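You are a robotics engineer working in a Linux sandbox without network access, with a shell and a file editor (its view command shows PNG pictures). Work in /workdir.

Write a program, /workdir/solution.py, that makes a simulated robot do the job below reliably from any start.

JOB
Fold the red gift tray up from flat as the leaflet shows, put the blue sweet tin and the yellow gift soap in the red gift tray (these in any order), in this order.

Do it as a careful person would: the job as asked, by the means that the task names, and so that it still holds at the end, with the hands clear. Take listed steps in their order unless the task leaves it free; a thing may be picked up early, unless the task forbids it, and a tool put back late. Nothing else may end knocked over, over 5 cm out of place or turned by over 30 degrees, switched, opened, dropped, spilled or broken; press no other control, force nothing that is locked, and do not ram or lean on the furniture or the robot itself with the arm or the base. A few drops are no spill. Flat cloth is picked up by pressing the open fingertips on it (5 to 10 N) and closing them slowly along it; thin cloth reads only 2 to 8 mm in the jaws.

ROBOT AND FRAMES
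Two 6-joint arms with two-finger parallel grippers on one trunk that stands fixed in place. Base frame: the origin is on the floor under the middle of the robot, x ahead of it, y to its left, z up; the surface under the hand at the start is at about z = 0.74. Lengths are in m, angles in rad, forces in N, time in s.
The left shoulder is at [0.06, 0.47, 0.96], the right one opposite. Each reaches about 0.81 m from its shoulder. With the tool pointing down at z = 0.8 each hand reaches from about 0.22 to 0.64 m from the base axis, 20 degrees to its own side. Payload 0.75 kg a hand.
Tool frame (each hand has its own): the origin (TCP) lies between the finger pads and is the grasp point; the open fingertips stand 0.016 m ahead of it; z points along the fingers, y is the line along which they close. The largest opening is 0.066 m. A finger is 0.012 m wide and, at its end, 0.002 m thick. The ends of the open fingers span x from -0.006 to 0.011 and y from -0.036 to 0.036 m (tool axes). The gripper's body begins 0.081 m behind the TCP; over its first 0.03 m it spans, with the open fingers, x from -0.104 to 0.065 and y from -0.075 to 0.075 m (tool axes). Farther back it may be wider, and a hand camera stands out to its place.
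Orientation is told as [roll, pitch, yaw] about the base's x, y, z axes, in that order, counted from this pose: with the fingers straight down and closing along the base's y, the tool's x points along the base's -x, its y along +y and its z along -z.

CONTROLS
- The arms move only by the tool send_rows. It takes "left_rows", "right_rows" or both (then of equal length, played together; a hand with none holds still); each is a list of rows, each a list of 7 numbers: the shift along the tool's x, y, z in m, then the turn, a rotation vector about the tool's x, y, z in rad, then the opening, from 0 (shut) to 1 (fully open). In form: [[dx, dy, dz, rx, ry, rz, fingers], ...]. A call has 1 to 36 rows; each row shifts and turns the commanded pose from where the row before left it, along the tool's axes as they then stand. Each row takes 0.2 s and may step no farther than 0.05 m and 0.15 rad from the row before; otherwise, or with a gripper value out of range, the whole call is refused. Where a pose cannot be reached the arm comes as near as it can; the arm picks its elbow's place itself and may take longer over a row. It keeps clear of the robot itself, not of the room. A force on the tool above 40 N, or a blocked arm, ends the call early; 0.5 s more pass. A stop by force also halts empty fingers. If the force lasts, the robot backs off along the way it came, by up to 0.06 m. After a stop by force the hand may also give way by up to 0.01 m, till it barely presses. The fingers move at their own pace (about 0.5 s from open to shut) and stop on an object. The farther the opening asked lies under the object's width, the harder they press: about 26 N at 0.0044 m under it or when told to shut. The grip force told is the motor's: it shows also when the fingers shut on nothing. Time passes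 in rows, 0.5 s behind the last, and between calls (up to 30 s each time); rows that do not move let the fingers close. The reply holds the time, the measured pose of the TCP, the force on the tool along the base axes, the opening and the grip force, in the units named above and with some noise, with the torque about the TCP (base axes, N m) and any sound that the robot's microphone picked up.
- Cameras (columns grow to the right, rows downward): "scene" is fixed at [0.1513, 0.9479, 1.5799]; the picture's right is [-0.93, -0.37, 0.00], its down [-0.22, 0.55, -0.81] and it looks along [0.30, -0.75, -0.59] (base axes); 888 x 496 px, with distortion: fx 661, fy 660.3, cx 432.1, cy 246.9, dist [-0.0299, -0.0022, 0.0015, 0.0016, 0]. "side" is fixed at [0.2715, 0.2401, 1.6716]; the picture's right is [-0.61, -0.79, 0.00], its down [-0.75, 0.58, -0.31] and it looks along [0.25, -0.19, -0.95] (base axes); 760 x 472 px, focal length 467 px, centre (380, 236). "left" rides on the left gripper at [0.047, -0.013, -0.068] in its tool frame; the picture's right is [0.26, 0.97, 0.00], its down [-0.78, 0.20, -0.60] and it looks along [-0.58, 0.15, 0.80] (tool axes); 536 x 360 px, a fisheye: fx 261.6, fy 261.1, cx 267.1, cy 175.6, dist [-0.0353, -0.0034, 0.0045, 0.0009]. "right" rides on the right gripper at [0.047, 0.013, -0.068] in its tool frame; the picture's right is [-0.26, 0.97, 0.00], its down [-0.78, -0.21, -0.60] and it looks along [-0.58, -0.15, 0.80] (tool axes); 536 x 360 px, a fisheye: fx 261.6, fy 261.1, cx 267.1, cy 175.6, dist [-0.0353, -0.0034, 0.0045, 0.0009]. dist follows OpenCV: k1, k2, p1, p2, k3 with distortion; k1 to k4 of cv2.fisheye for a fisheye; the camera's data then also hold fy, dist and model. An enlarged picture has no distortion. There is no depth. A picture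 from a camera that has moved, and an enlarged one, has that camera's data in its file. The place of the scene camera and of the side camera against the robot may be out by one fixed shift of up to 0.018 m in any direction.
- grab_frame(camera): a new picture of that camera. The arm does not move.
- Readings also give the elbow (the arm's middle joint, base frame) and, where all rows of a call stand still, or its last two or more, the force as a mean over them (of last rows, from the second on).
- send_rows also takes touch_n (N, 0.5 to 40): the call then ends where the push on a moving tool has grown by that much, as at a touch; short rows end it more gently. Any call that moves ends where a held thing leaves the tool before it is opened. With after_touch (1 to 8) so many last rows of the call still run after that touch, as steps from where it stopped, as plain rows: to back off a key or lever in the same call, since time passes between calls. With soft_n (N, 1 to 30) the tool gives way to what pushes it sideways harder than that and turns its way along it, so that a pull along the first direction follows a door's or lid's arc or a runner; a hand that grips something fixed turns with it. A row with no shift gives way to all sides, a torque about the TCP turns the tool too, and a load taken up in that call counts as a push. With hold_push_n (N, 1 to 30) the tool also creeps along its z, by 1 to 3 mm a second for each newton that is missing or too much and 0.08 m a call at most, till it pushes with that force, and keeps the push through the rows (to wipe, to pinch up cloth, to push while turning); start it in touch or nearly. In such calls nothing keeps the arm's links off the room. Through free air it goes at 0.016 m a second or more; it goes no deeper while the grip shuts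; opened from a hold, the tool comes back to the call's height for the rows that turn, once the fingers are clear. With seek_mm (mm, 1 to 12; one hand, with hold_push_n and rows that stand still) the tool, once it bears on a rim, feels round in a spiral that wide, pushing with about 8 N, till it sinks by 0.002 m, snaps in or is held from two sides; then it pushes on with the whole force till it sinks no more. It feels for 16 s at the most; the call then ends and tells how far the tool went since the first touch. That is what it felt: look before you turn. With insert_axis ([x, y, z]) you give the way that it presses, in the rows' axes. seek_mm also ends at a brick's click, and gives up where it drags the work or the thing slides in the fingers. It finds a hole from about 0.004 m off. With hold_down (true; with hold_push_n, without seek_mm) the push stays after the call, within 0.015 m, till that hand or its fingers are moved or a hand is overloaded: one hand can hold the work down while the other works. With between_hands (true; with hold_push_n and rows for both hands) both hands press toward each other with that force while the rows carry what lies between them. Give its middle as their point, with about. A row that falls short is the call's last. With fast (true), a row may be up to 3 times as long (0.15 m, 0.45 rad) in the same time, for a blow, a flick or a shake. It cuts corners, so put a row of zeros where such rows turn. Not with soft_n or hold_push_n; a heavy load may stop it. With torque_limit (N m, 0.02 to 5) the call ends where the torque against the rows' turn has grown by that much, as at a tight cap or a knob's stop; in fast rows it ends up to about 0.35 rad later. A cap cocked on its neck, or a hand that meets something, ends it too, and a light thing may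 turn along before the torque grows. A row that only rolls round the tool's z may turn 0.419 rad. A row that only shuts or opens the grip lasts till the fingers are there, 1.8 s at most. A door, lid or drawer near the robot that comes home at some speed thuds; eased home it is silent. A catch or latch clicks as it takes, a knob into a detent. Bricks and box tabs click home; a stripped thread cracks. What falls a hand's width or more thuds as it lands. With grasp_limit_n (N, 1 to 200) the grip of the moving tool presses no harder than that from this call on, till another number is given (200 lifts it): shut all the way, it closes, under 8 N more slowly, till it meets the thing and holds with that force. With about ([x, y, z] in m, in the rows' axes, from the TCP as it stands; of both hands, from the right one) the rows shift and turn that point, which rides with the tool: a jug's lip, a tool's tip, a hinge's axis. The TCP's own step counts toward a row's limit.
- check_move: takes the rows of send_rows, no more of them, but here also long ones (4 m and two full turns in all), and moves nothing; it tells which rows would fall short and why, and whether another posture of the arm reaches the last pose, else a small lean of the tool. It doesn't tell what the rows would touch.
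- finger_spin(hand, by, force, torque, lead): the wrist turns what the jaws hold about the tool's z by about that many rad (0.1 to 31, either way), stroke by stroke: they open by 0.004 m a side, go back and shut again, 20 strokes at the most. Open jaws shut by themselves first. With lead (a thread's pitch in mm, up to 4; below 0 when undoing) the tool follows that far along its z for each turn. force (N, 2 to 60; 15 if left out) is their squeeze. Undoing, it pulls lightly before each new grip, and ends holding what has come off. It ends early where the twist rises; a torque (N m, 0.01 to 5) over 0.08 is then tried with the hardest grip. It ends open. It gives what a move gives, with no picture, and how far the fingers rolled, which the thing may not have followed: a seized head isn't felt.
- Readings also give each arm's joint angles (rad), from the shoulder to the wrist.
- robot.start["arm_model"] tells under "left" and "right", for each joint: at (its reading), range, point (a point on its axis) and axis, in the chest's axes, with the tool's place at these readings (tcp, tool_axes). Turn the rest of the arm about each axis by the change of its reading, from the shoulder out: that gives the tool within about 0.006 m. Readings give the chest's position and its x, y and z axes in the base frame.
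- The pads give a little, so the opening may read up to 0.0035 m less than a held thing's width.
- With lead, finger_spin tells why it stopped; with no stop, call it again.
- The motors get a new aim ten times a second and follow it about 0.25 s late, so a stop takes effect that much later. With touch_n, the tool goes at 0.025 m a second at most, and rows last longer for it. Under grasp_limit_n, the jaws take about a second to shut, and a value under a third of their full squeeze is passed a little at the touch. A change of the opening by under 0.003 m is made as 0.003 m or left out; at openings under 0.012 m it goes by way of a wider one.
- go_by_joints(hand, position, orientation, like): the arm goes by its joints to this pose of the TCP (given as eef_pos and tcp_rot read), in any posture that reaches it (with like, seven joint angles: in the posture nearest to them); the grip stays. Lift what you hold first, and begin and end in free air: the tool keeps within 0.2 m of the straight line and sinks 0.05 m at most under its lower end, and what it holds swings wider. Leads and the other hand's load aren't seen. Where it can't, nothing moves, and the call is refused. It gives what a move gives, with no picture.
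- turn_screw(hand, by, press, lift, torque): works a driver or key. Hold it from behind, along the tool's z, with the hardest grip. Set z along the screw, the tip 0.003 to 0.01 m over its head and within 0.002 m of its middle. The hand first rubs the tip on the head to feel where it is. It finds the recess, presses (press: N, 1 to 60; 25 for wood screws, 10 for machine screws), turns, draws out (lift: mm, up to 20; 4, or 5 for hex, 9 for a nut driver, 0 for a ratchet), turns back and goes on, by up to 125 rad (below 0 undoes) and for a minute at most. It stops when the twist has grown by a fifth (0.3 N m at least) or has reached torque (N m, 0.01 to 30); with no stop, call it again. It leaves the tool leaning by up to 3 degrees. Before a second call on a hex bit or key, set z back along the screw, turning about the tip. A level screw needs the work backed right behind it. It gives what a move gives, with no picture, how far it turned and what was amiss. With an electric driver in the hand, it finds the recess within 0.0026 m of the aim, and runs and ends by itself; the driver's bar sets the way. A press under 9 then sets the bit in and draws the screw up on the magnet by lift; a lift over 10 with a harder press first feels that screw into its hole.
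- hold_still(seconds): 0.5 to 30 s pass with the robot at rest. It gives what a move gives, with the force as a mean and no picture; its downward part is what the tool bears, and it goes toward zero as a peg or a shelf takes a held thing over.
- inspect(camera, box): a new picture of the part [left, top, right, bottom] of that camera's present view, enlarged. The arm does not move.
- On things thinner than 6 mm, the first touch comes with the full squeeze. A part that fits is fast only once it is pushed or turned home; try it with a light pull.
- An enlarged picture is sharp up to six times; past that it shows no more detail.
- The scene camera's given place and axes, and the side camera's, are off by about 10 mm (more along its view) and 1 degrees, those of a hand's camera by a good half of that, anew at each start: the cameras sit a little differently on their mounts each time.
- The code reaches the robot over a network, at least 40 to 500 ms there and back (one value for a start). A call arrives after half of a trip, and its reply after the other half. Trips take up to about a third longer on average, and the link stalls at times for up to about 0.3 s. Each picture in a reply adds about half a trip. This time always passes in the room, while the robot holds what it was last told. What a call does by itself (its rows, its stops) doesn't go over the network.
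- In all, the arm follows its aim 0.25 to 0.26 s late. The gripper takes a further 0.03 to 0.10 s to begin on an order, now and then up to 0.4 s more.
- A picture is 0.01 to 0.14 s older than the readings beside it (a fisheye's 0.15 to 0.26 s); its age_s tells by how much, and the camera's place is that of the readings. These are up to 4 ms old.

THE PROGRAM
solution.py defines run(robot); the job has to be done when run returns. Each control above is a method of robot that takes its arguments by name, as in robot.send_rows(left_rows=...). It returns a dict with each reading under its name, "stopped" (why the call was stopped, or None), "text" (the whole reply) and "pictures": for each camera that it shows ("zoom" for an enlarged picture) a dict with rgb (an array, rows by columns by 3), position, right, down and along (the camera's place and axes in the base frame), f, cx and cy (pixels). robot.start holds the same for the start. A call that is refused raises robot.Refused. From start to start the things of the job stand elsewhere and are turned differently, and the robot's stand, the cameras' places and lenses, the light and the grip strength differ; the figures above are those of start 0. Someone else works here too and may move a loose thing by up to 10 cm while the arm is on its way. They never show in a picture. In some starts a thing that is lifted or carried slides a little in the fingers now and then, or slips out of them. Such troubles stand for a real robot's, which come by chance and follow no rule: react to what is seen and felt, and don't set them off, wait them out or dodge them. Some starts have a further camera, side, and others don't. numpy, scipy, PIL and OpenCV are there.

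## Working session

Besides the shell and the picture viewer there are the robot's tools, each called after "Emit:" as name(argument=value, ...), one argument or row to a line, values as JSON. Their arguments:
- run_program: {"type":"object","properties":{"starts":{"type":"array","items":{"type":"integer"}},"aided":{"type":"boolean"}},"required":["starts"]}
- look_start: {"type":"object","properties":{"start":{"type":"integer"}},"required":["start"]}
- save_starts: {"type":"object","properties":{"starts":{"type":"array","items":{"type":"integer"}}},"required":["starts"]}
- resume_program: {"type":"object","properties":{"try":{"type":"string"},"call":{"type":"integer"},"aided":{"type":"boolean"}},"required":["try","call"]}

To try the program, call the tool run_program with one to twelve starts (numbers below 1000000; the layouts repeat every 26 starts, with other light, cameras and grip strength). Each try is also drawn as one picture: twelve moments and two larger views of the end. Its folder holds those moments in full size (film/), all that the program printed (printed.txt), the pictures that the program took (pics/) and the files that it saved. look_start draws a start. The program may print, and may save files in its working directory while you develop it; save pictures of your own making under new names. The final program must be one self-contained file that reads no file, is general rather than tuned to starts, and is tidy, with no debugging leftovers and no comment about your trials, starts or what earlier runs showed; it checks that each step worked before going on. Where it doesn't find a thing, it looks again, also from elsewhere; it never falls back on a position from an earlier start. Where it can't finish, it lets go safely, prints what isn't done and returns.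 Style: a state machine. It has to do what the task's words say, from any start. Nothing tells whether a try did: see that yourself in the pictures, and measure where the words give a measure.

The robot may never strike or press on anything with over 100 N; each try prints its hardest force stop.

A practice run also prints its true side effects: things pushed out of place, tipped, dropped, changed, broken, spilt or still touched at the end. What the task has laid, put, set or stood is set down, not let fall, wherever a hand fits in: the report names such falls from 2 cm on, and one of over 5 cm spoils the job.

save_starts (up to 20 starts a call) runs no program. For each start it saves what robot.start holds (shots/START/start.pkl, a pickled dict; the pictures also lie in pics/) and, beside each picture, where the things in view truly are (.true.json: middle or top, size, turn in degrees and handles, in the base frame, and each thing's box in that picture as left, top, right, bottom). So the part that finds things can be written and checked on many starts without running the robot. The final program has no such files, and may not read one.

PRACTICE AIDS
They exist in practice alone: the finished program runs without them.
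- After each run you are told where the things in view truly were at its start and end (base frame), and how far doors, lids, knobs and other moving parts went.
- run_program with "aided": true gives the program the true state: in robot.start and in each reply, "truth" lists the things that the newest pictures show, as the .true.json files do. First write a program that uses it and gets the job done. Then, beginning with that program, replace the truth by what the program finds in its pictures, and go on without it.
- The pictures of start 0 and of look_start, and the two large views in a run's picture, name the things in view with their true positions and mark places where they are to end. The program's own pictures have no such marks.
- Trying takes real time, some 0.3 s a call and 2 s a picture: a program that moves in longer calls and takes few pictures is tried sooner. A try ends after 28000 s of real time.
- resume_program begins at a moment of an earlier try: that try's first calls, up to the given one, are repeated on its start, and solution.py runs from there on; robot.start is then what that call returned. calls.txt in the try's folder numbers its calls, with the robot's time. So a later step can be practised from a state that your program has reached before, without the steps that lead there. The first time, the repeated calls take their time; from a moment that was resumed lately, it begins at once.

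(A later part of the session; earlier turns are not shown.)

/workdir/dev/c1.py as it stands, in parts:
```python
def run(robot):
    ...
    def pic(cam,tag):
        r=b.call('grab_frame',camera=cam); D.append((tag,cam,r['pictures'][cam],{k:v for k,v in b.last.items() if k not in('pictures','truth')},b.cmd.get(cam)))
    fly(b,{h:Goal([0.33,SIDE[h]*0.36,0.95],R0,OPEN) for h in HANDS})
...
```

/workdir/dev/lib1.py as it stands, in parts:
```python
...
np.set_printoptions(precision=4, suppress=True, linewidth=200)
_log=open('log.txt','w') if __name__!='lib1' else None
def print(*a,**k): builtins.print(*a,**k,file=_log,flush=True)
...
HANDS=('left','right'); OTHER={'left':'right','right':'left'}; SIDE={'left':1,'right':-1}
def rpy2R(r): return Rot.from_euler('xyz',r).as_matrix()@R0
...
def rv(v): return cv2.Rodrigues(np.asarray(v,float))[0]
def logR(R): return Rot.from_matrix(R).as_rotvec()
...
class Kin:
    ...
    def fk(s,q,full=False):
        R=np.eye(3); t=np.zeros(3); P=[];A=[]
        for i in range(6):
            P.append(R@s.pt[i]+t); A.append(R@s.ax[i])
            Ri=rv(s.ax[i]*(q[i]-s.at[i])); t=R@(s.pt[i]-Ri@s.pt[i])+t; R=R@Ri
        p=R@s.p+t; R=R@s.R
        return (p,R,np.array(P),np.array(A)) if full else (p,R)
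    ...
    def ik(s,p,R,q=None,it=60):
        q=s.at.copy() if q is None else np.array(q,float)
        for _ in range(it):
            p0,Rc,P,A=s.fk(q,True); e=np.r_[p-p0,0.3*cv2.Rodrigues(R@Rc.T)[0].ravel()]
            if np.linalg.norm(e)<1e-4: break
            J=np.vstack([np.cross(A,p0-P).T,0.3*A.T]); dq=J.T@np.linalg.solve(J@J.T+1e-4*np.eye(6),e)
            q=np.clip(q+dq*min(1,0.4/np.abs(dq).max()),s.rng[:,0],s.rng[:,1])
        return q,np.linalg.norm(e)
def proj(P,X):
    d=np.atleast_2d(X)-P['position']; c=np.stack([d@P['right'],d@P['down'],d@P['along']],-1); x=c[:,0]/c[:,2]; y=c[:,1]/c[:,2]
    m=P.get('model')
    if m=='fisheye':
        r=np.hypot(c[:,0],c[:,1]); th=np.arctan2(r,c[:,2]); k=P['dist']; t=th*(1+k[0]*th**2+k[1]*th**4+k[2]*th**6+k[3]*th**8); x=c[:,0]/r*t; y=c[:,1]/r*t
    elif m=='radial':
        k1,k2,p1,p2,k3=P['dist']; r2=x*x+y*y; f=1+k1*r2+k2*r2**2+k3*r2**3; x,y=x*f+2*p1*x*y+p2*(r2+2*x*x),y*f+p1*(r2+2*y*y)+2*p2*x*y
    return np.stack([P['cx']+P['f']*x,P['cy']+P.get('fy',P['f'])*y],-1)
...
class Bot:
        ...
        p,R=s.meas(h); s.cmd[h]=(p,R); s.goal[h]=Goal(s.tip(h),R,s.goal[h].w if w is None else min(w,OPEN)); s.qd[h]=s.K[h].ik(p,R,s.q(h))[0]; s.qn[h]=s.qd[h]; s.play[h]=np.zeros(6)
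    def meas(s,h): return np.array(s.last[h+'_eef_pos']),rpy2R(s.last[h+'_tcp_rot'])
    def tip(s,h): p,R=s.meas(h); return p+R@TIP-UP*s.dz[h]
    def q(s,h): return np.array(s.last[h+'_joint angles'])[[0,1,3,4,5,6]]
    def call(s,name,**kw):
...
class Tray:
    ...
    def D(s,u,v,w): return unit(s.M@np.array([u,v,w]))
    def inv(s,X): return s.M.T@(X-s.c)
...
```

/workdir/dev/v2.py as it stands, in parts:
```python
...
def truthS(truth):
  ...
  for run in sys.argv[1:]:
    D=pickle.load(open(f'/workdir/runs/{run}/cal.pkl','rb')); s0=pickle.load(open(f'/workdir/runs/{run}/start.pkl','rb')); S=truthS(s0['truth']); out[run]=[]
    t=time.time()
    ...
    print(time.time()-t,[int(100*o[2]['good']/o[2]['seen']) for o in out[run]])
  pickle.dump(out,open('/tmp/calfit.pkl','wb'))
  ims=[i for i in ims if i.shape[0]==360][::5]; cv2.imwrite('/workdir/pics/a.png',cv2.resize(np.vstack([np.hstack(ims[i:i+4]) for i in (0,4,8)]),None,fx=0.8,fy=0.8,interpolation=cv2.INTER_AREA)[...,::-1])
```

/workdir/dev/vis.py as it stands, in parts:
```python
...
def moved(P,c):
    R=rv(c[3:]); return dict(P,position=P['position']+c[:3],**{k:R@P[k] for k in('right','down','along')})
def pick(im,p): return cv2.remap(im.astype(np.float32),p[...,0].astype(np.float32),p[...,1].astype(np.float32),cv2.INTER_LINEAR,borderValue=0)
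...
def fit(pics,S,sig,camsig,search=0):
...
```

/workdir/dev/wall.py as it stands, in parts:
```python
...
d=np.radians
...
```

```bash
cd /workdir/dev; cat > v3.py <<'EOF'
import pickle,sys,time,builtins
exec(open('lib1.py').read().replace("open('log.txt','w')","None")); print=builtins.print; exec(open('vis.py').read())
from scipy.optimize import least_squares
out=pickle.load(open('/tmp/calfit.pkl','rb'))
def gtorque(K,q):
    p,R,P,A=K.fk(q,True); M=[(0.5*(P[1]+P[2]),1.0,2),(0.5*(P[2]+P[4]),1.0,3),(P[4],0.4,4),(p-R[:,2]*0.11,0.7,6),(p-R[:,2]*0.1+R[:,0]*0.0,0.1,6)]
    return np.array([sum(np.cross(c-P[j],-UP*9.8*m)@A[j] for c,m,n in M if j<n) for j in range(6)])
for mode in ('off','off+flex','off+flex+base'):
  print(mode)
  for run,O in out.items():
    s0=pickle.load(open(f'/workdir/runs/{run}/start.pkl','rb'))
    for h in HANDS:
        K=Kin(s0,h); D=[]
        for cam,P,I,last,cmd in O:
            if cam!=h: continue
            p=np.array(last[h+'_eef_pos']); R=rpy2R(last[h+'_tcp_rot']); q=K.ik(p,R,np.array(last[h+'_joint angles'])[[0,1,3,4,5,6]])[0]
            info=np.linalg.inv(I['cov']*0.15+np.diag([0.0003**2]*3+[0.001**2]*3)); D.append((q,p,R,P,I['x'],np.linalg.cholesky(info).T,gtorque(K,q)))
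        def pred(x,d):
            q,p,R,P,_,_,g=d; p1,R1=K.fk(q+x[:6]+x[12:18]*g); p1=p1+x[18:21]; c=R.T@(P['position']-p); return np.r_[p1+R1@(c+x[6:9])-P['position'],logR(R1@rv(x[9:12])@R.T)],p1+R1@TIP-p-R@TIP
        pr=np.r_[[0.04]*6,[0.004]*3,[0.01]*3,[0.01 if 'flex' in mode else 1e-6]*6,[0.005 if 'base' in mode else 1e-6]*3]
        f=lambda x:np.concatenate([d[5]@(pred(x*pr,d)[0]-d[4]) for d in D]+[x]); r=least_squares(f,np.zeros(21)); x=r.x*pr
        tip=np.array([pred(x,d)[1] for d in D])*1000; E=np.array([pred(x,d)[0]-d[4] for d in D])
        print(run[4:],h[0],'chi %.1f'%np.sqrt(np.mean(r.fun**2)),'dq',np.degrees(x[:6]).round(1),'cam',(x[6:9]*1000).round(1),np.degrees(x[9:12]).round(1),*(['flex',(x[12:18]*1000).round(0)] if 'flex' in mode else []),*([(x[18:]*1000).round(0)] if 'base' in mode else []),'res',(E[:,:3].std()*1000).round(1),np.degrees(E[:,3:].std()).round(2),'tip',np.abs(tip).max(0).round(0))
EOF
python v3.py | sed 's/  */ /g'
```

```text
off
start0 l chi 1.4 dq [ 0.2 -0.3 0.5 -0.1 -0.7 -1.9] cam [ 7.6 -8.2 -3.2] [-0.3 -0.7 0.2] res 1.1 0.21 tip [2. 2. 1.]
start0 r chi 1.2 dq [-1.1 -0.1 -0.1 2.9 0.4 1.2] cam [-5.8 2.3 2.7] [-0.2 -0.7 -0. ] res 1.1 0.14 tip [6. 5. 7.]
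start1 l chi 1.2 dq [ 1. -0.1 0.3 -2.8 -0.7 0.3] cam [ 2.2 -6.4 -1.8] [-0.2 0.1 0.1] res 1.3 0.24 tip [3. 6. 5.]
start1 r chi 0.9 dq [-0.5 -0.1 0.4 1.3 -0.3 1.3] cam [ 6.6 -0. -8. ] [-0. -0. 0.1] res 0.7 0.09 tip [2. 3. 3.]
start2 l chi 0.8 dq [ 0.6 0.1 0. -1.6 -0.1 3. ] cam [1.2 3.8 1.1] [ 0.4 0. -0.3] res 0.6 0.12 tip [3. 3. 5.]
start2 r chi 1.0 dq [-0.3 0.3 -0.3 -0.5 1.1 -0.4] cam [-3.3 5.8 3.6] [-0.1 0.2 -0.2] res 0.9 0.11 tip [2. 6. 3.]
start5 l chi 2.7 dq [ 2.5 -0.1 0.5 -4.9 -2.8 3.2] cam [-3.9 2. 1.7] [ 0. -0.1 -0.3] res 1.9 0.37 tip [11. 22. 15.]
start5 r chi 1.6 dq [-0.1 -0.5 0.2 1. -0.4 -3.2] cam [-2.9 2.8 -2.2] [ 0.2 -0.4 -0.2] res 1.2 0.24 tip [2. 3. 6.]
off+flex
start0 l chi 1.3 dq [ 0.2 -0.7 -0.1 -0.2 -0.8 -1.8] cam [ 7.4 -7.9 -2.5] [-0.2 -0.7 0.2] flex [-0. 0. 3. 3. 4. 0.] res 1.1 0.19 tip [2. 2. 2.]
start0 r chi 1.2 dq [-1.1 -0.1 -0.1 2.9 0.5 1.2] cam [-5.8 2.3 2.6] [-0.2 -0.7 -0. ] flex [-0. 0. -0. 0. -6. -0.] res 1.1 0.14 tip [6. 5. 7.]
start1 l chi 1.1 dq [ 1. 0. -0.5 -2.8 -0.7 0.3] cam [ 2.4 -6.2 -1.5] [-0.1 0.1 0.1] flex [-0. -0. 3. 3. 2. -0.] res 1.3 0.23 tip [4. 6. 5.]
start1 r chi 0.8 dq [-0.5 -0.7 0.6 1.3 -0.3 1.3] cam [ 6.5 -0.1 -7.5] [-0. 0. 0.1] flex [-0. 1. -0. 1. 4. 0.] res 0.6 0.09 tip [2. 4. 3.]
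start2 l chi 0.8 dq [ 0.6 -0. 0.5 -1.6 -0.1 2.9] cam [1.3 3.7 0.5] [ 0.3 0. -0.3] flex [ 0. 0. -2. -4. -5. -0.] res 0.6 0.11 tip [3. 3. 5.]
start2 r chi 1.0 dq [-0.3 0.7 -0.3 -0.5 1.2 -0.4] cam [-3.1 5.8 3. ] [-0.1 0.2 -0.1] flex [ 0. -0. -0. -4. -3. 0.] res 0.9 0.11 tip [3. 6. 4.]
start5 l chi 2.2 dq [ 2.6 -1.9 1.2 -5. -2.9 3.4] cam [-4.2 1.4 3.9] [-0.1 -0.1 -0.3] flex [-0. 2. -1. 9. 12. 0.] res 1.9 0.33 tip [12. 21. 14.]
start5 r chi 1.5 dq [-0.2 -0.9 1.3 1.2 -0.2 -3.3] cam [-3.4 3. -1.9] [ 0.2 -0.4 -0.2] flex [ 0. 1. -4. 9. 0. 0.] res 1.2 0.23 tip [2. 2. 6.]
off+flex+base
start0 l chi 1.0 dq [-0.1 -0.5 0. -0.1 -0.5 -2.1] cam [ 7.2 -8. -5.6] [-0.3 -0.7 0.2] flex [ 0. 0. 0. -5. -2. 0.] [-3. -1. -5.] res 0.9 0.13 tip [2. 2. 3.]
start0 r chi 1.0 dq [-0.8 -0.1 -0.3 2.9 0.5 1.4] cam [-6.3 2.7 1.5] [-0.2 -0.7 0. ] flex [-0. 0. 0. -5. -5. -0.] [ 1. -3. -2.] res 1.0 0.12 tip [6. 6. 6.]
start1 l chi 0.9 dq [ 0.6 -0.5 -0.2 -2.9 -0.6 -0. ] cam [ 2.3 -5.7 -3.4] [-0.2 0.1 0.1] flex [ 0. 0. 3. 0. 0. -0.] [-2. -4. -3.] res 1.1 0.18 tip [4. 7. 7.]
start1 r chi 0.7 dq [-0.5 -0.6 0.5 1.3 -0.3 1.4] cam [ 6.4 -0.2 -7.7] [-0. 0. 0.2] flex [ 0. 1. -0. 0. 3. 0.] [-0. -0. -0.] res 0.6 0.09 tip [2. 4. 3.]
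start2 l chi 0.7 dq [ 0.5 -0.1 0.6 -1.6 -0.2 2.8] cam [1.4 3.9 1.1] [ 0.3 0. -0.3] flex [-0. 0. -2. -1. -3. -0.] [-0. -1. 1.] res 0.6 0.11 tip [3. 3. 4.]
start2 r chi 0.9 dq [-0.2 0.3 -0.2 -0.5 1.2 -0.3] cam [-3. 5.8 2.2] [-0.1 0.2 -0.1] flex [ 0. -0. -0. -5. -5. 0.] [ 2. -0. -2.] res 0.9 0.11 tip [3. 6. 5.]
start5 l chi 1.2 dq [ 1.4 0.6 -0.9 -5.3 -2.8 2.4] cam [-4.5 2.1 1.2] [-0.2 -0.1 -0.2] flex [-0. -0. 1. 0. -3. 0.] [-13. -4. -0.] res 1.2 0.23 tip [13. 22. 17.]
start5 r chi 1.1 dq [-0.2 -1.1 1. 1. 0.1 -3.1] cam [-4. 2.1 -4.2] [ 0. -0.3 -0.2] flex [ 0. 1. -5. -1. -4. 0.] [-1. -1. -7.] res 1.0 0.19 tip [2. 2. 4.]
```

```bash
cd /workdir/dev; cat > v4.py <<'EOF'
from v2 import *
import glob,json
ims=[]
for s in range(26):
    st0=pickle.load(open(f'/workdir/shots/{s}/start.pkl','rb')); tr=json.load(open(glob.glob(f'/workdir/shots/{s}/pics/*side.true.json')[0]))['things']; t2=json.load(open(glob.glob(f'/workdir/shots/{s}/pics/*scene.true.json')[0]))['things']
    tr=list({x['name']:x for x in tr+t2}.values()); S=truthS(tr); P=st0['pictures']['scene']; _,(Q,),I=fit([P],S,{},[(0.015,0.02)],24)
    X,Y=np.meshgrid(np.arange(0.8,0.15,-0.003),np.arange(0.6,-0.5,-0.003),indexing='ij'); G=np.stack([X,Y,X*0+TZ],-1); m=proj(Q,G.reshape(-1,3)).reshape(*X.shape,2).astype(np.float32)
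    im=cv2.remap(P['rgb'],m[...,0],m[...,1],cv2.INTER_LINEAR)
    for x in (0.3,0.6): im[int((0.8-x)/0.003),::3]=(0,200,0)
    for y in (-0.3,0,0.3): im[::3,int((0.6-y)/0.003)]=(0,200,0)
    cv2.putText(im,str(s),(4,20),0,0.7,(255,255,0),2); ims.append(im)
ims+=[ims[0]*0]*4; cv2.imwrite('/workdir/pics/a.png',np.vstack([np.hstack(ims[i:i+5]) for i in range(0,30,5)])[...,::-1])
EOF
python v4.py
```

```text
/workdir/dev/v2.py:12: RuntimeWarning: invalid value encountered in scalar divide
  A=np.array(A);B=np.array(B); r=np.vdot(A-A.mean(),B-B.mean()); r/=abs(r); c=B.mean()-r*A.mean()
<string>:45: RuntimeWarning: invalid value encountered in cast
Traceback (most recent call last):
  File "/workdir/dev/v4.py", line 6, in <module>
    tr=list({x['name']:x for x in tr+t2}.values()); S=truthS(tr); P=st0['pictures']['scene']; _,(Q,),I=fit([P],S,{},[(0.015,0.02)],24)
                                                                                                       ~~~^^^^^^^^^^^^^^^^^^^^^^^^^^^^
  File "<string>", line 62, in fit
  File "<string>", line 56, in shift
  File "<string>", line 39, in pick
cv2.error: OpenCV(4.12.0) /io/opencv/modules/imgproc/src/imgwarp.cpp:1703: error: (-215:Assertion failed) !_map1.empty() in function 'remap'
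```

View /workdir/pics/a.png

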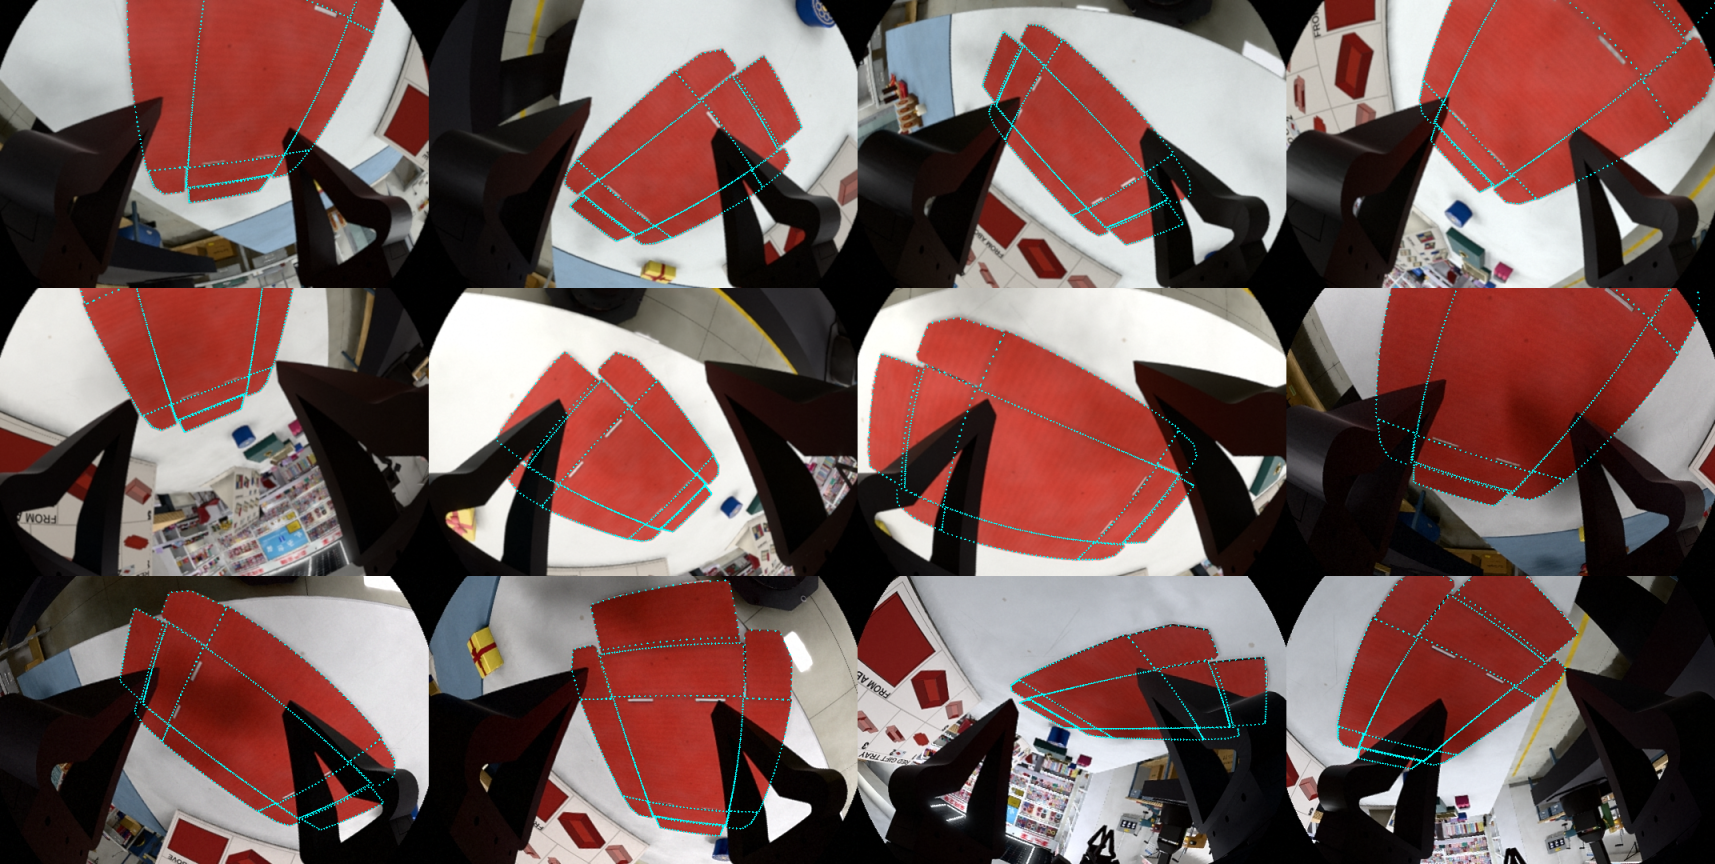

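```bash
cd /workdir; ls; ls dev; wc -l dev/*.py; ls runs | tail -20
```

```text
dev
pics
runs
shots
solution.py
start0
an1.py
an2.py
c1.py
coll.py
e1.py
e10.py
e11.py
e12.py
e13.py
e14.py
e15.py
e16.py
e17.py
e18.py
e19.py
e2.py
e20.py
e21.py
e22.py
e23.py
e24.py
e25.py
e26.py
e27.py
e28.py
e3.py
e3a.py
e4.py
e5.py
e6.py
e7.py
e8.py
e9.py
ear.py
end.py
fitk.py
fitk2.py
full1.py
grid.py
lib0.py
lib1.py
mock.py
mont.py
ortho.py
prim.py
t1.py
t2.py
t3.py
t4.py
t5.py
v1.py
v2.py
v3.py
v4.py
vis.py
wall.py
   16 dev/an1.py
   14 dev/an2.py
   20 dev/c1.py
   12 dev/coll.py
   21 dev/e1.py
   11 dev/e10.py
   11 dev/e11.py
   38 dev/e12.py
   29 dev/e13.py
   56 dev/e14.py
    6 dev/e15.py
   19 dev/e16.py
    8 dev/e17.py
   13 dev/e18.py
    6 dev/e19.py
   15 dev/e2.py
    9 dev/e20.py
    8 dev/e21.py
    7 dev/e22.py
   11 dev/e23.py
    8 dev/e24.py
    8 dev/e25.py
   11 dev/e26.py
   11 dev/e27.py
   15 dev/e28.py
   23 dev/e3.py
    8 dev/e3a.py
   17 dev/e4.py
   26 dev/e5.py
   28 dev/e6.py
   13 dev/e7.py
   18 dev/e8.py
   18 dev/e9.py
   16 dev/ear.py
   53 dev/end.py
   15 dev/fitk.py
   11 dev/fitk2.py
   62 dev/full1.py
    9 dev/grid.py
  190 dev/lib0.py
  167 dev/lib1.py
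   31 dev/mock.py
   10 dev/mont.py
   16 dev/ortho.py
   74 dev/prim.py
   10 dev/t1.py
   11 dev/t2.py
   27 dev/t3.py
   14 dev/t4.py
   15 dev/t5.py
   10 dev/v1.py
   26 dev/v2.py
   23 dev/v3.py
   12 dev/v4.py
   79 dev/vis.py
   58 dev/wall.py
 1473 total
039_start4
040_start4
041_start4
042_start4
043_start4
044_start4
045_start4
046_start4
047_start4
048_start4
049_start4
050_start4
051_start0
051_start1
051_start2
051_start3
052_start0
052_start1
052_start2
052_start5
```

```bash
cd /workdir/dev; cat lib1.py coll.py prim.py
```

```text
import numpy as np, cv2, pickle, builtins, re
from PIL import Image
import os; REAL=os.getcwd()!='/tmp/mock'
np.set_printoptions(precision=4, suppress=True, linewidth=200)
_log=open('log.txt','w') if __name__!='lib1' else None
def print(*a,**k): builtins.print(*a,**k,file=_log,flush=True)
from scipy.spatial.transform import Rotation as Rot
STD=('time_s','left_eef','right_eef','left_tcp','right_tcp','left_contact','right_contact','left_torque','right_torque','left_gripper','right_gripper','left_joint ','right_joint ','left_elbow','right_elbow','left joints allow','right joints allow','chest ','left_mean','right_mean','stops so far')
def extra(r): return [l for l in r['text'].split('\n') if not l.startswith(STD)]
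R0=np.diag([-1.,1.,-1.]); UP=np.array([0,0,1.]); TIP=np.array([0.0025,0,0.016]); TZ=0.74; OPEN=0.066
HANDS=('left','right'); OTHER={'left':'right','right':'left'}; SIDE={'left':1,'right':-1}
def rpy2R(r): return Rot.from_euler('xyz',r).as_matrix()@R0
def R2rpy(R): return Rot.from_matrix(R@R0).as_euler('xyz')
def rv(v): return cv2.Rodrigues(np.asarray(v,float))[0]
def logR(R): return Rot.from_matrix(R).as_rotvec()
def unit(v): v=np.asarray(v,float); return v/max(np.linalg.norm(v),1e-9)
def frame(z,y):
    z=unit(z); y=np.asarray(y,float); y=unit(y-z*(y@z)); return np.column_stack([np.cross(y,z),y,z])
class Kin:
    def __init__(s,start,h):
        m=start['arm_model'][h]; k=[0,1,3,4,5,6]; s.k=k
        s.at=np.array(m['at'])[k]; s.rng=np.array(m['range'])[k]; c=np.array(start['chest position'])
        s.pt=np.array(m['point'])[k]+c; s.ax=np.array([unit(a) for a in np.array(m['axis'])[k]])
        s.p=np.array(m['tcp'])+c; U,_,V=np.linalg.svd(np.array(m['tool_axes']).T); s.R=U@V
    def fk(s,q,full=False):
        R=np.eye(3); t=np.zeros(3); P=[];A=[]
        for i in range(6):
            P.append(R@s.pt[i]+t); A.append(R@s.ax[i])
            Ri=rv(s.ax[i]*(q[i]-s.at[i])); t=R@(s.pt[i]-Ri@s.pt[i])+t; R=R@Ri
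        p=R@s.p+t; R=R@s.R
        return (p,R,np.array(P),np.array(A)) if full else (p,R)
    def jac(s,q):
        p,R,P,A=s.fk(q,True); return np.vstack([np.cross(A,p-P).T,A.T])
    def ik(s,p,R,q=None,it=60):
        q=s.at.copy() if q is None else np.array(q,float)
        for _ in range(it):
            p0,Rc,P,A=s.fk(q,True); e=np.r_[p-p0,0.3*cv2.Rodrigues(R@Rc.T)[0].ravel()]
            if np.linalg.norm(e)<1e-4: break
            J=np.vstack([np.cross(A,p0-P).T,0.3*A.T]); dq=J.T@np.linalg.solve(J@J.T+1e-4*np.eye(6),e)
            q=np.clip(q+dq*min(1,0.4/np.abs(dq).max()),s.rng[:,0],s.rng[:,1])
        return q,np.linalg.norm(e)
def proj(P,X):
    d=np.atleast_2d(X)-P['position']; c=np.stack([d@P['right'],d@P['down'],d@P['along']],-1); x=c[:,0]/c[:,2]; y=c[:,1]/c[:,2]
    m=P.get('model')
    if m=='fisheye':
        r=np.hypot(c[:,0],c[:,1]); th=np.arctan2(r,c[:,2]); k=P['dist']; t=th*(1+k[0]*th**2+k[1]*th**4+k[2]*th**6+k[3]*th**8); x=c[:,0]/r*t; y=c[:,1]/r*t
    elif m=='radial':
        k1,k2,p1,p2,k3=P['dist']; r2=x*x+y*y; f=1+k1*r2+k2*r2**2+k3*r2**3; x,y=x*f+2*p1*x*y+p2*(r2+2*x*x),y*f+p1*(r2+2*y*y)+2*p2*x*y
    return np.stack([P['cx']+P['f']*x,P['cy']+P.get('fy',P['f'])*y],-1)
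KJ=np.array([100,200,300,40,60,20.]); DEAD=np.array([3,17,8,5,5,4])*1e-3; BIAS=np.array([-1,-7,0,-3,-1,0])*1e-3
class Goal:
    def __init__(s,X,R,w=0,F=(0,0,0),finger=0):
        s.R=R; s.w=w; s.F=np.array(F,float); s.X=np.array(X,float)-finger*R[:,1]*w/2
    def but(s,d=(0,0,0),**k):
        g=Goal(s.X+d,s.R,s.w,s.F); g.__dict__.update({a:(np.array(v,float) if a in 'XF' else v) for a,v in k.items()}); return g
class Bot:
    def __init__(s,robot,resume=None):
        s.r=robot; s.start=robot.start; s.n=0; s.S={}
        if resume:
            d='/workdir/runs/'+resume[0]; s.start=pickle.load(open(d+'/start.pkl','rb'))
            s.S={k:v for k,v in pickle.load(open(d+'/states.pkl','rb')).items() if k<=resume[1]}
        pickle.dump(s.start,open('start.pkl','wb'))
        s.K={h:Kin(s.start,h) for h in HANDS}
        if resume: s.__dict__.update(pickle.loads(s.S[max(s.S)])); s.n=resume[1]; return
        s.last=robot.start; s.truth=s.last.get('truth'); s.cmd={}; s.goal={}; s.qd={}; s.qn={}; s.play={}; s.dz={'left':0,'right':0}
        for h in HANDS: s.sync(h,s.last[h+'_gripper_width'])
    def sync(s,h,w=None):
        p,R=s.meas(h); s.cmd[h]=(p,R); s.goal[h]=Goal(s.tip(h),R,s.goal[h].w if w is None else min(w,OPEN)); s.qd[h]=s.K[h].ik(p,R,s.q(h))[0]; s.qn[h]=s.qd[h]; s.play[h]=np.zeros(6)
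    def meas(s,h): return np.array(s.last[h+'_eef_pos']),rpy2R(s.last[h+'_tcp_rot'])
    def tip(s,h): p,R=s.meas(h); return p+R@TIP-UP*s.dz[h]
    def q(s,h): return np.array(s.last[h+'_joint angles'])[[0,1,3,4,5,6]]
    def call(s,name,**kw):
        r=getattr(s.r,name)(**kw); s.n+=1
        if r.get('truth'):
            t={x['name']:x for x in s.truth}; t.update({x['name']:x for x in r['truth']}); s.truth=list(t.values())
        if 'left_eef_pos' in r:
            s.last=r
            if extra(r) and r['text']: print('   EXTRA',s.n,[('LOST' if 'held thing' in x and 'click' not in x else x[:120]) for x in extra(r)])
        return r
    def keep(s):
        s.S[s.n]=pickle.dumps({k:(getattr(s,k) if k!='last' else {a:v for a,v in s.last.items() if a!='pictures'}) for k in ('cmd','qd','qn','play','last','truth','dz')}|{'goal_':{h:vars(g) for h,g in s.goal.items()}}); pickle.dump(s.S,open('states.pkl','wb'))
    def anchor(s,h,X=None,**k):
        g=s.goal[h]=s.goal[h].but(X=s.tip(h) if X is None else X,**k); s.qd[h]=s.K[h].ik(g.X+UP*s.dz[h]-g.R@TIP,g.R,s.qd[h])[0]; return g
    def wait(s,t): s.call('hold_still',seconds=t); s.keep()
    def mv(s,W,step=0.025,turn=0.11,fast=False,fric=1,hold=2,rest=1,**kw):
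        W={h:(w if isinstance(w,list) else [w]) for h,w in W.items()}
        ns=np.ones(len(next(iter(W.values()))),int)
        for h,w in W.items():
            for k,(a,g) in enumerate(zip([s.goal[h]]+w,w)):
                ns[k]=max(ns[k],np.ceil(max(np.linalg.norm(g.X-a.X)/step,np.linalg.norm(logR(a.R.T@g.R))/turn,np.linalg.norm(g.F-a.F)/(20 if fast else 6))-1e-6))
        C={}; QQ={h:[] for h in W}
        for h,w in W.items():
            C[h]=[]
            for a,g,n in zip([s.goal[h]]+w,w,ns):
                wv=logR(a.R.T@g.R)
                for t in np.arange(1,n+1)/n:
                    R=a.R@rv(wv*t); X=a.X+(g.X-a.X)*t+UP*s.dz[h]; F=a.F+(g.F-a.F)*t
                    q,e=s.K[h].ik(X-R@TIP,R,s.qd[h])
                    if e>1e-3: raise RuntimeError(f'IK FAIL {h} {X} {q} {e}')
                    qn=q+s.K[h].jac(q).T@np.r_[F,np.cross(R@TIP,F)]/KJ+BIAS
                    play=np.clip((q-s.qd[h])/0.0015,-1,1); s.qd[h]=q; QQ[h].append(q)
                    C[h].append((*s.K[h].fk(qn+DEAD*play*fric),a.w+(g.w-a.w)*t))
            C[h]+=[C[h][-1]]*hold+[(*s.K[h].fk(qn),g.w)]*rest
            s.goal[h]=w[-1]
        cl=min(clearance(s.K,{h:QQ[h][i] if h in W else s.qd[h] for h in HANDS},{h:C[h][i][2] if h in W else s.goal[h].w for h in HANDS}) for i in list(range(0,sum(ns),3))+[-1])
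        if cl<0.02: print(f'   CLOSE {cl*1000:.0f}')
        s.lost=False; N=sum(ns)+hold+rest; i=0; was=dict(s.cmd)
        while i<N:
            rows={h:[] for h in C}; idx=[]
            while i<N:
                n=int(max(np.ceil(max(np.linalg.norm(C[h][i][0]-s.cmd[h][0])/0.049,np.linalg.norm(logR(s.cmd[h][1].T@C[h][i][1]))/0.149)+1e-9) for h in C))
                if len(idx)+n>36: break
                for h in C:
                    p,R=s.cmd[h]; p1,R1,w=C[h][i]; r=logR(R.T@R1)/n
                    for _ in range(n): rows[h].append([float(x) for x in (*(R.T@(p1-p)/n),*r,min(1,max(0,w/OPEN)))]); R=R@rv(r)
                    s.cmd[h]=(p1,R1)
                idx+=[i]*n; i+=1
            r=s.call('send_rows',**{h+'_rows':v for h,v in rows.items()},**kw)
            if r['stopped'] and 'held thing' in r['text']:
                s.lost=True; i=min(idx[int(re.search(r'stopped in row (\d+)',r['text']).group(1))-1],N-2)
                for h in HANDS:
                    s.cmd[h]=s.meas(h)
                    if h not in C: C[h]=[(*was[h],s.goal[h].w)]*N
            elif r['stopped'] or 'short' in r['text']:
                for h in HANDS: s.sync(h)
                break
        s.keep(); return r
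def begin(robot,resume=None):
    b=Bot(robot,resume)
    if resume:
        b.goal={}
        for h,d in b.goal_.items(): b.goal[h]=Goal(d['X'],d['R'],d['w'],d['F'])
    return b
def zoom(b,cam,X,half,name=None):
    P=b.start['pictures'][cam]; u,v=proj(P,X)[0]; w=half*P['f']/np.linalg.norm(X-P['position']); H,W=P['rgb'].shape[:2]; h=w*H/W
    u=np.clip(u,w,W-w); v=np.clip(v,h,H-h)
    Z=b.call('inspect',camera=cam,box=[int(u-w),int(v-h),int(u+w),int(v+h)])['pictures']['zoom']; b.keep()
    if name: pickle.dump((Z,{k:v for k,v in b.last.items() if k!='pictures'},b.truth),open(name+'.pkl','wb'))
    return Z
def snap(b,cam,name=None):
    Z=b.call('grab_frame',camera=cam)['pictures'][cam]; b.keep()
    if name: pickle.dump((Z,{k:v for k,v in b.last.items() if k!='pictures'},b.truth),open(name+'.pkl','wb'))
    return Z
class Tray:
    def __init__(s,b=None,c=None,u=None):
        if b is not None:
            t=[x for x in b.truth if x['name']=='red gift tray'][0]; c=t['centre']; a=np.radians(t['yaw']); u=np.array([np.cos(a),np.sin(a),0])
            s.flip=u[1]<0
            if s.flip: u=-u
        s.c=np.array([*c[:2],TZ]); s.u=np.array(u,float); s.v=np.array([u[1],-u[0],0]); s.M=np.column_stack([s.u,s.v,UP])
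    def P(s,u,v,w): return s.c+s.M@np.array([u,v,w])
    def D(s,u,v,w): return unit(s.M@np.array([u,v,w]))
    def inv(s,X): return s.M.T@(X-s.c)
def ang(b):
    fl=Tray(b).flip; o={}
    for x in b.truth:
        if 'now' in x and 'tray' in x['name']:
            w=x['name'].split()[3:]; mp={'left':'L' if fl else 'R','right':'R' if fl else 'L','front':'N' if fl else 'F','back':'F' if fl else 'N','wall':'','ear':'e','inner':'i','outer':'o','top':'t'}
            o[''.join(mp[k] for k in w)]=x['now']
    return o
def st(b,tag='',hands=HANDS):
    a=ang(b); T=Tray(b); t=[x for x in b.truth if x['name']=='red gift tray'][0]
    f=lambda v,k=1:'('+' '.join(f'{x*k:.0f}' for x in v)+')'
    o=f"[{b.n}] {tag} "+' '.join(f'{k}={a[k]:.{1 if abs(a[k])<5 else 0}f}' for k in ('N','F','LNe','LFe','RNe','RFe','Lo','Lt','Li','Ro','Rt','Ri') if k in a and abs(a[k])>0.4)+f" T{f(np.array(t['centre'])-UP*TZ,1000)}{np.degrees(np.arctan2(-T.u[0],T.u[1])):.0f}/{t['tilt']}"
    for h in ([hands] if isinstance(hands,str) else hands):
        o+=f" | {h[0]} {f(T.inv(b.tip(h)),1000)} d{f(T.inv(b.goal[h].X),1000)} F{f(T.M.T@b.last[h+'_contact_force'])} w{b.last[h+'_gripper_width']*1000:.0f}"
    print(o)
from scipy.spatial import cKDTree
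def _box(x,y,z,d=0.008):
    g=np.meshgrid(*[np.linspace(a,c,int(np.ceil((c-a)/d))+1) for a,c in (x,y,z)],indexing='ij'); P=np.stack([a.ravel() for a in g],1)
    return P[np.any([np.isclose(P[:,i],e) for i,r in enumerate((x,y,z)) for e in r],0)]
_BODY=np.vstack([_box((-0.022,0.022),(-0.075,0.075),(-0.10,-0.072)),_box((0.03,0.065),(-0.03,0.03),(-0.10,-0.06)),_box((-0.104,-0.02),(-0.028,0.028),(-0.14,-0.085)),_box((-0.035,0.035),(-0.04,0.04),(-0.22,-0.10))])
_FING=np.array([(0.0025+sx*(0.006+0.29*min(d,0.065)),y,0.016-d) for d in np.linspace(0,0.088,15) for sx in (-1,0,1) for y in (0.087*d,0.002+min(0.47*d,0.03))])
def hand_pts(K,q,w):
    p,R,P,A=K.fk(q,True); f=_FING+[0,w/2,0]
    return np.vstack([f,f*[1,-1,1],_BODY])@R.T+p, P[2]+np.linspace(0,1,12)[:,None]*(P[4]-P[2])
def clearance(K,q,w):
    (a,fa),(c,fc)=[hand_pts(K[h],q[h],w[h]) for h in HANDS]; ta=cKDTree(a); tc=cKDTree(c)
    return min(ta.query(c)[0].min(),ta.query(fc)[0].min()-0.045,tc.query(fa)[0].min()-0.045)
def pinR(T,h,lean=0.7): return frame(T.D(-SIDE[h]*lean,0,-1),T.D(0,SIDE[h],0))
def pinU(T,h,lean=0.6): return frame(T.D(-SIDE[h]*lean,0,-1),T.u)
def hop(b,h,z=0.1): g=b.goal[h]; return Goal(g.X+UP*max(0,TZ+z-g.X[2]),g.R,g.w)
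def press(b,P,N):
    """P: hand -> (point, R). come down and press"""
    fly(b,{h:Goal(X+UP*0.02,R) for h,(X,R) in P.items()})
    b.mv({h:Goal(X,R,F=-UP*6) for h,(X,R) in P.items()},step=0.005)
    for h,(X,R) in P.items(): b.dz[h]+=b.tip(h)[2]-X[2]; b.anchor(h)
    b.mv({h:b.goal[h].but(F=-UP*N) for h in P})
def rise(b,hands,z=0.1):
    b.mv({h:[b.goal[h].but(F=(0,0,0)),b.goal[h].but(UP*(TZ+z-b.goal[h].X[2]),F=(0,0,0))] for h in hands})

def drag(b,c,N=6):
    T=Tray(b); press(b,{h:(T.P(SIDE[h]*0.08,0,0.002),pinU(T,h,0.55)) for h in HANDS},N)
    a=np.arctan2(-T.u[0],T.u[1]); W={h:[] for h in HANDS}; at={h:T.inv(b.tip(h))*[1,1,0]+UP*0.002 for h in HANDS}
    for t in np.linspace(0,1,6)[1:]:
        T1=Tray(c=T.c[:2]+(np.array(c)-T.c[:2])*t,u=[-np.sin(a*(1-t)),np.cos(a*(1-t)),0])
        for h in HANDS: X=T1.P(*at[h]); W[h].append(Goal(X,pinU(T1,h,0.55),F=-UP*N+0.4*N*unit(X-T.P(*at[h]))))
    b.mv(W,step=0.012,fric=0); 0
    for k in range(3):
        e={h:(W[h][-1].X-b.tip(h))*[1,1,0] for h in HANDS}
        if max(np.linalg.norm(x) for x in e.values())<0.004: break
        b.mv({h:b.goal[h].but(e[h]) for h in HANDS},step=0.005,fric=0); 0
    for h in HANDS: b.anchor(h)
    rise(b,HANDS); st(b,'dragged',[])
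def park(b,h): fly(b,{h:Goal([0.36,SIDE[h]*0.33,0.92],R0,0)})

def pinch(b,h,E,o,y,key,top=0.7,Fd=22,grip=3,push=6,hold=5):
    """E: point on the free edge; o: outward; y: tool y direction (+-o)"""
    out=np.sign(y@o); Rl=lambda a:frame(-o*np.sin(a)-UP*np.cos(a),y)
    fz=lambda k:b.tip(h)+k*out*b.meas(h)[1][:,1]*b.last[h+'_gripper_width']/2
    def show(tag): st(b,f'{tag} zo={1000*(fz(1)[2]-TZ):.1f} zi={1000*(fz(-1)[2]-TZ):.1f} g={b.last[h+"_gripper_force"]} tq={np.cross(o,UP)@b.last[h+"_torque"]:.2f}',h)
    A=E+o*0.010
    b.mv({h:[hop(b,h,0.07),Goal(A+UP*0.07,Rl(0.14),OPEN,finger=out),Goal(A+UP*0.02,Rl(0.14),OPEN,finger=out)]})
    b.mv({h:Goal(A,Rl(0.14),OPEN,-UP*8,out)},step=0.005); show('out')
    b.dz[h]+=fz(1)[2]-A[2]; b.anchor(h)
    b.mv({h:[Goal(A,Rl(0.14),OPEN,-UP*4,out),Goal(E-o*0.002,Rl(0.14),OPEN,-UP*4-o*3,out)]},step=0.004); show('slid')
    g=b.anchor(h); X=fz(1); X[2]=TZ
    b.mv({h:[g.but(F=-UP*Fd),g.but(F=-UP*Fd-o*push)]}); show('load')
    def at(a):
        G=Goal(X,Rl(a),OPEN,-UP*Fd-o*push,out) if a>0.024 else Goal(X-o*OPEN+UP*0.0016,Rl(a),OPEN,-UP*Fd-o*push,-out)
        G.w=0.05; return G
    b.goal[h]=b.goal[h].but(w=0.05)
    for aa in (0.1,0.05,0.0,-0.05,-0.1):
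        b.mv({h:at(aa)},turn=0.01,grasp_limit_n=grip,hold=0,rest=0); show(f'rot{aa:.2f}')
    for aa in (-0.2,-0.35,-top):
        b.mv({h:at(aa)},turn=0.03); show(f'rot{aa:.2f}')
    b.wait(hold); show('held')
    g=b.anchor(h); b.mv({h:[g.but(w=OPEN,F=-UP*Fd),g.but(w=OPEN,F=(0,0,0)),g.but(UP*0.05,w=OPEN,F=(0,0,0))]},grasp_limit_n=200); show('off')

def solve(b,h,g):
    K=b.K[h]; p=g.X+UP*b.dz[h]-g.R@TIP; d=p-K.pt[1]; q=K.at.copy(); q[0]+=np.arctan2(d[1],d[0])-np.arctan2(*(K.p-K.pt[1])[1::-1]); q[1:5]=(0.5,1.0,0,1.4)
    x=np.cross(g.R[:,2],K.fk(q)[1][:,2]); Rn=rv(unit(x)*np.arcsin(min(1,np.linalg.norm(x))))@g.R
    r=logR(K.fk(q)[1].T@Rn)[2]*np.sign(K.fk(q,True)[3][5]@K.fk(q)[1][:,2]); q[5]=np.clip((q[5]+r+np.pi)%(2*np.pi)-np.pi,-3,3)
    return K.ik(p,g.R,q)
def fly(b,W,z=0.1,**kw):
    """rise, go by a joint-space line to above each goal, come down"""
    P={}
    for h,g in W.items():
        a=hop(b,h,z); top=g.but(UP*max(0,TZ+z-g.X[2]),F=(0,0,0)); K=b.K[h]
        q0=K.ik(a.X+UP*b.dz[h]-a.R@TIP,a.R,b.qd[h])[0]; q1,e=solve(b,h,top)
        if e>1e-3: raise RuntimeError(f'NO POSE {h} {top.X} {q1}')
        P[h]=[a]
        for t in np.linspace(0,1,7)[1:]:
            p,R=K.fk(q0+(q1-q0)*t); X=p+R@TIP-UP*b.dz[h]; P[h].append(Goal(X,R,a.w+(g.w-a.w)*t))
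        P[h].append(g)
    return b.mv(P,step=0.04,turn=0.14,**kw)
def score(b,h,P):
    q,e=solve(b,h,P[0]); c=0.04; o=OTHER[h]
    for g in P:
        q,e=b.K[h].ik(g.X-g.R@TIP,g.R,q)
        if e>1e-3: return -1
        c=min(c,clearance(b.K,{h:q,o:b.qd[o]},{h:g.w,o:b.goal[o].w}),0.02+(3.05-abs(q[5]))*0.05)
    return c
```

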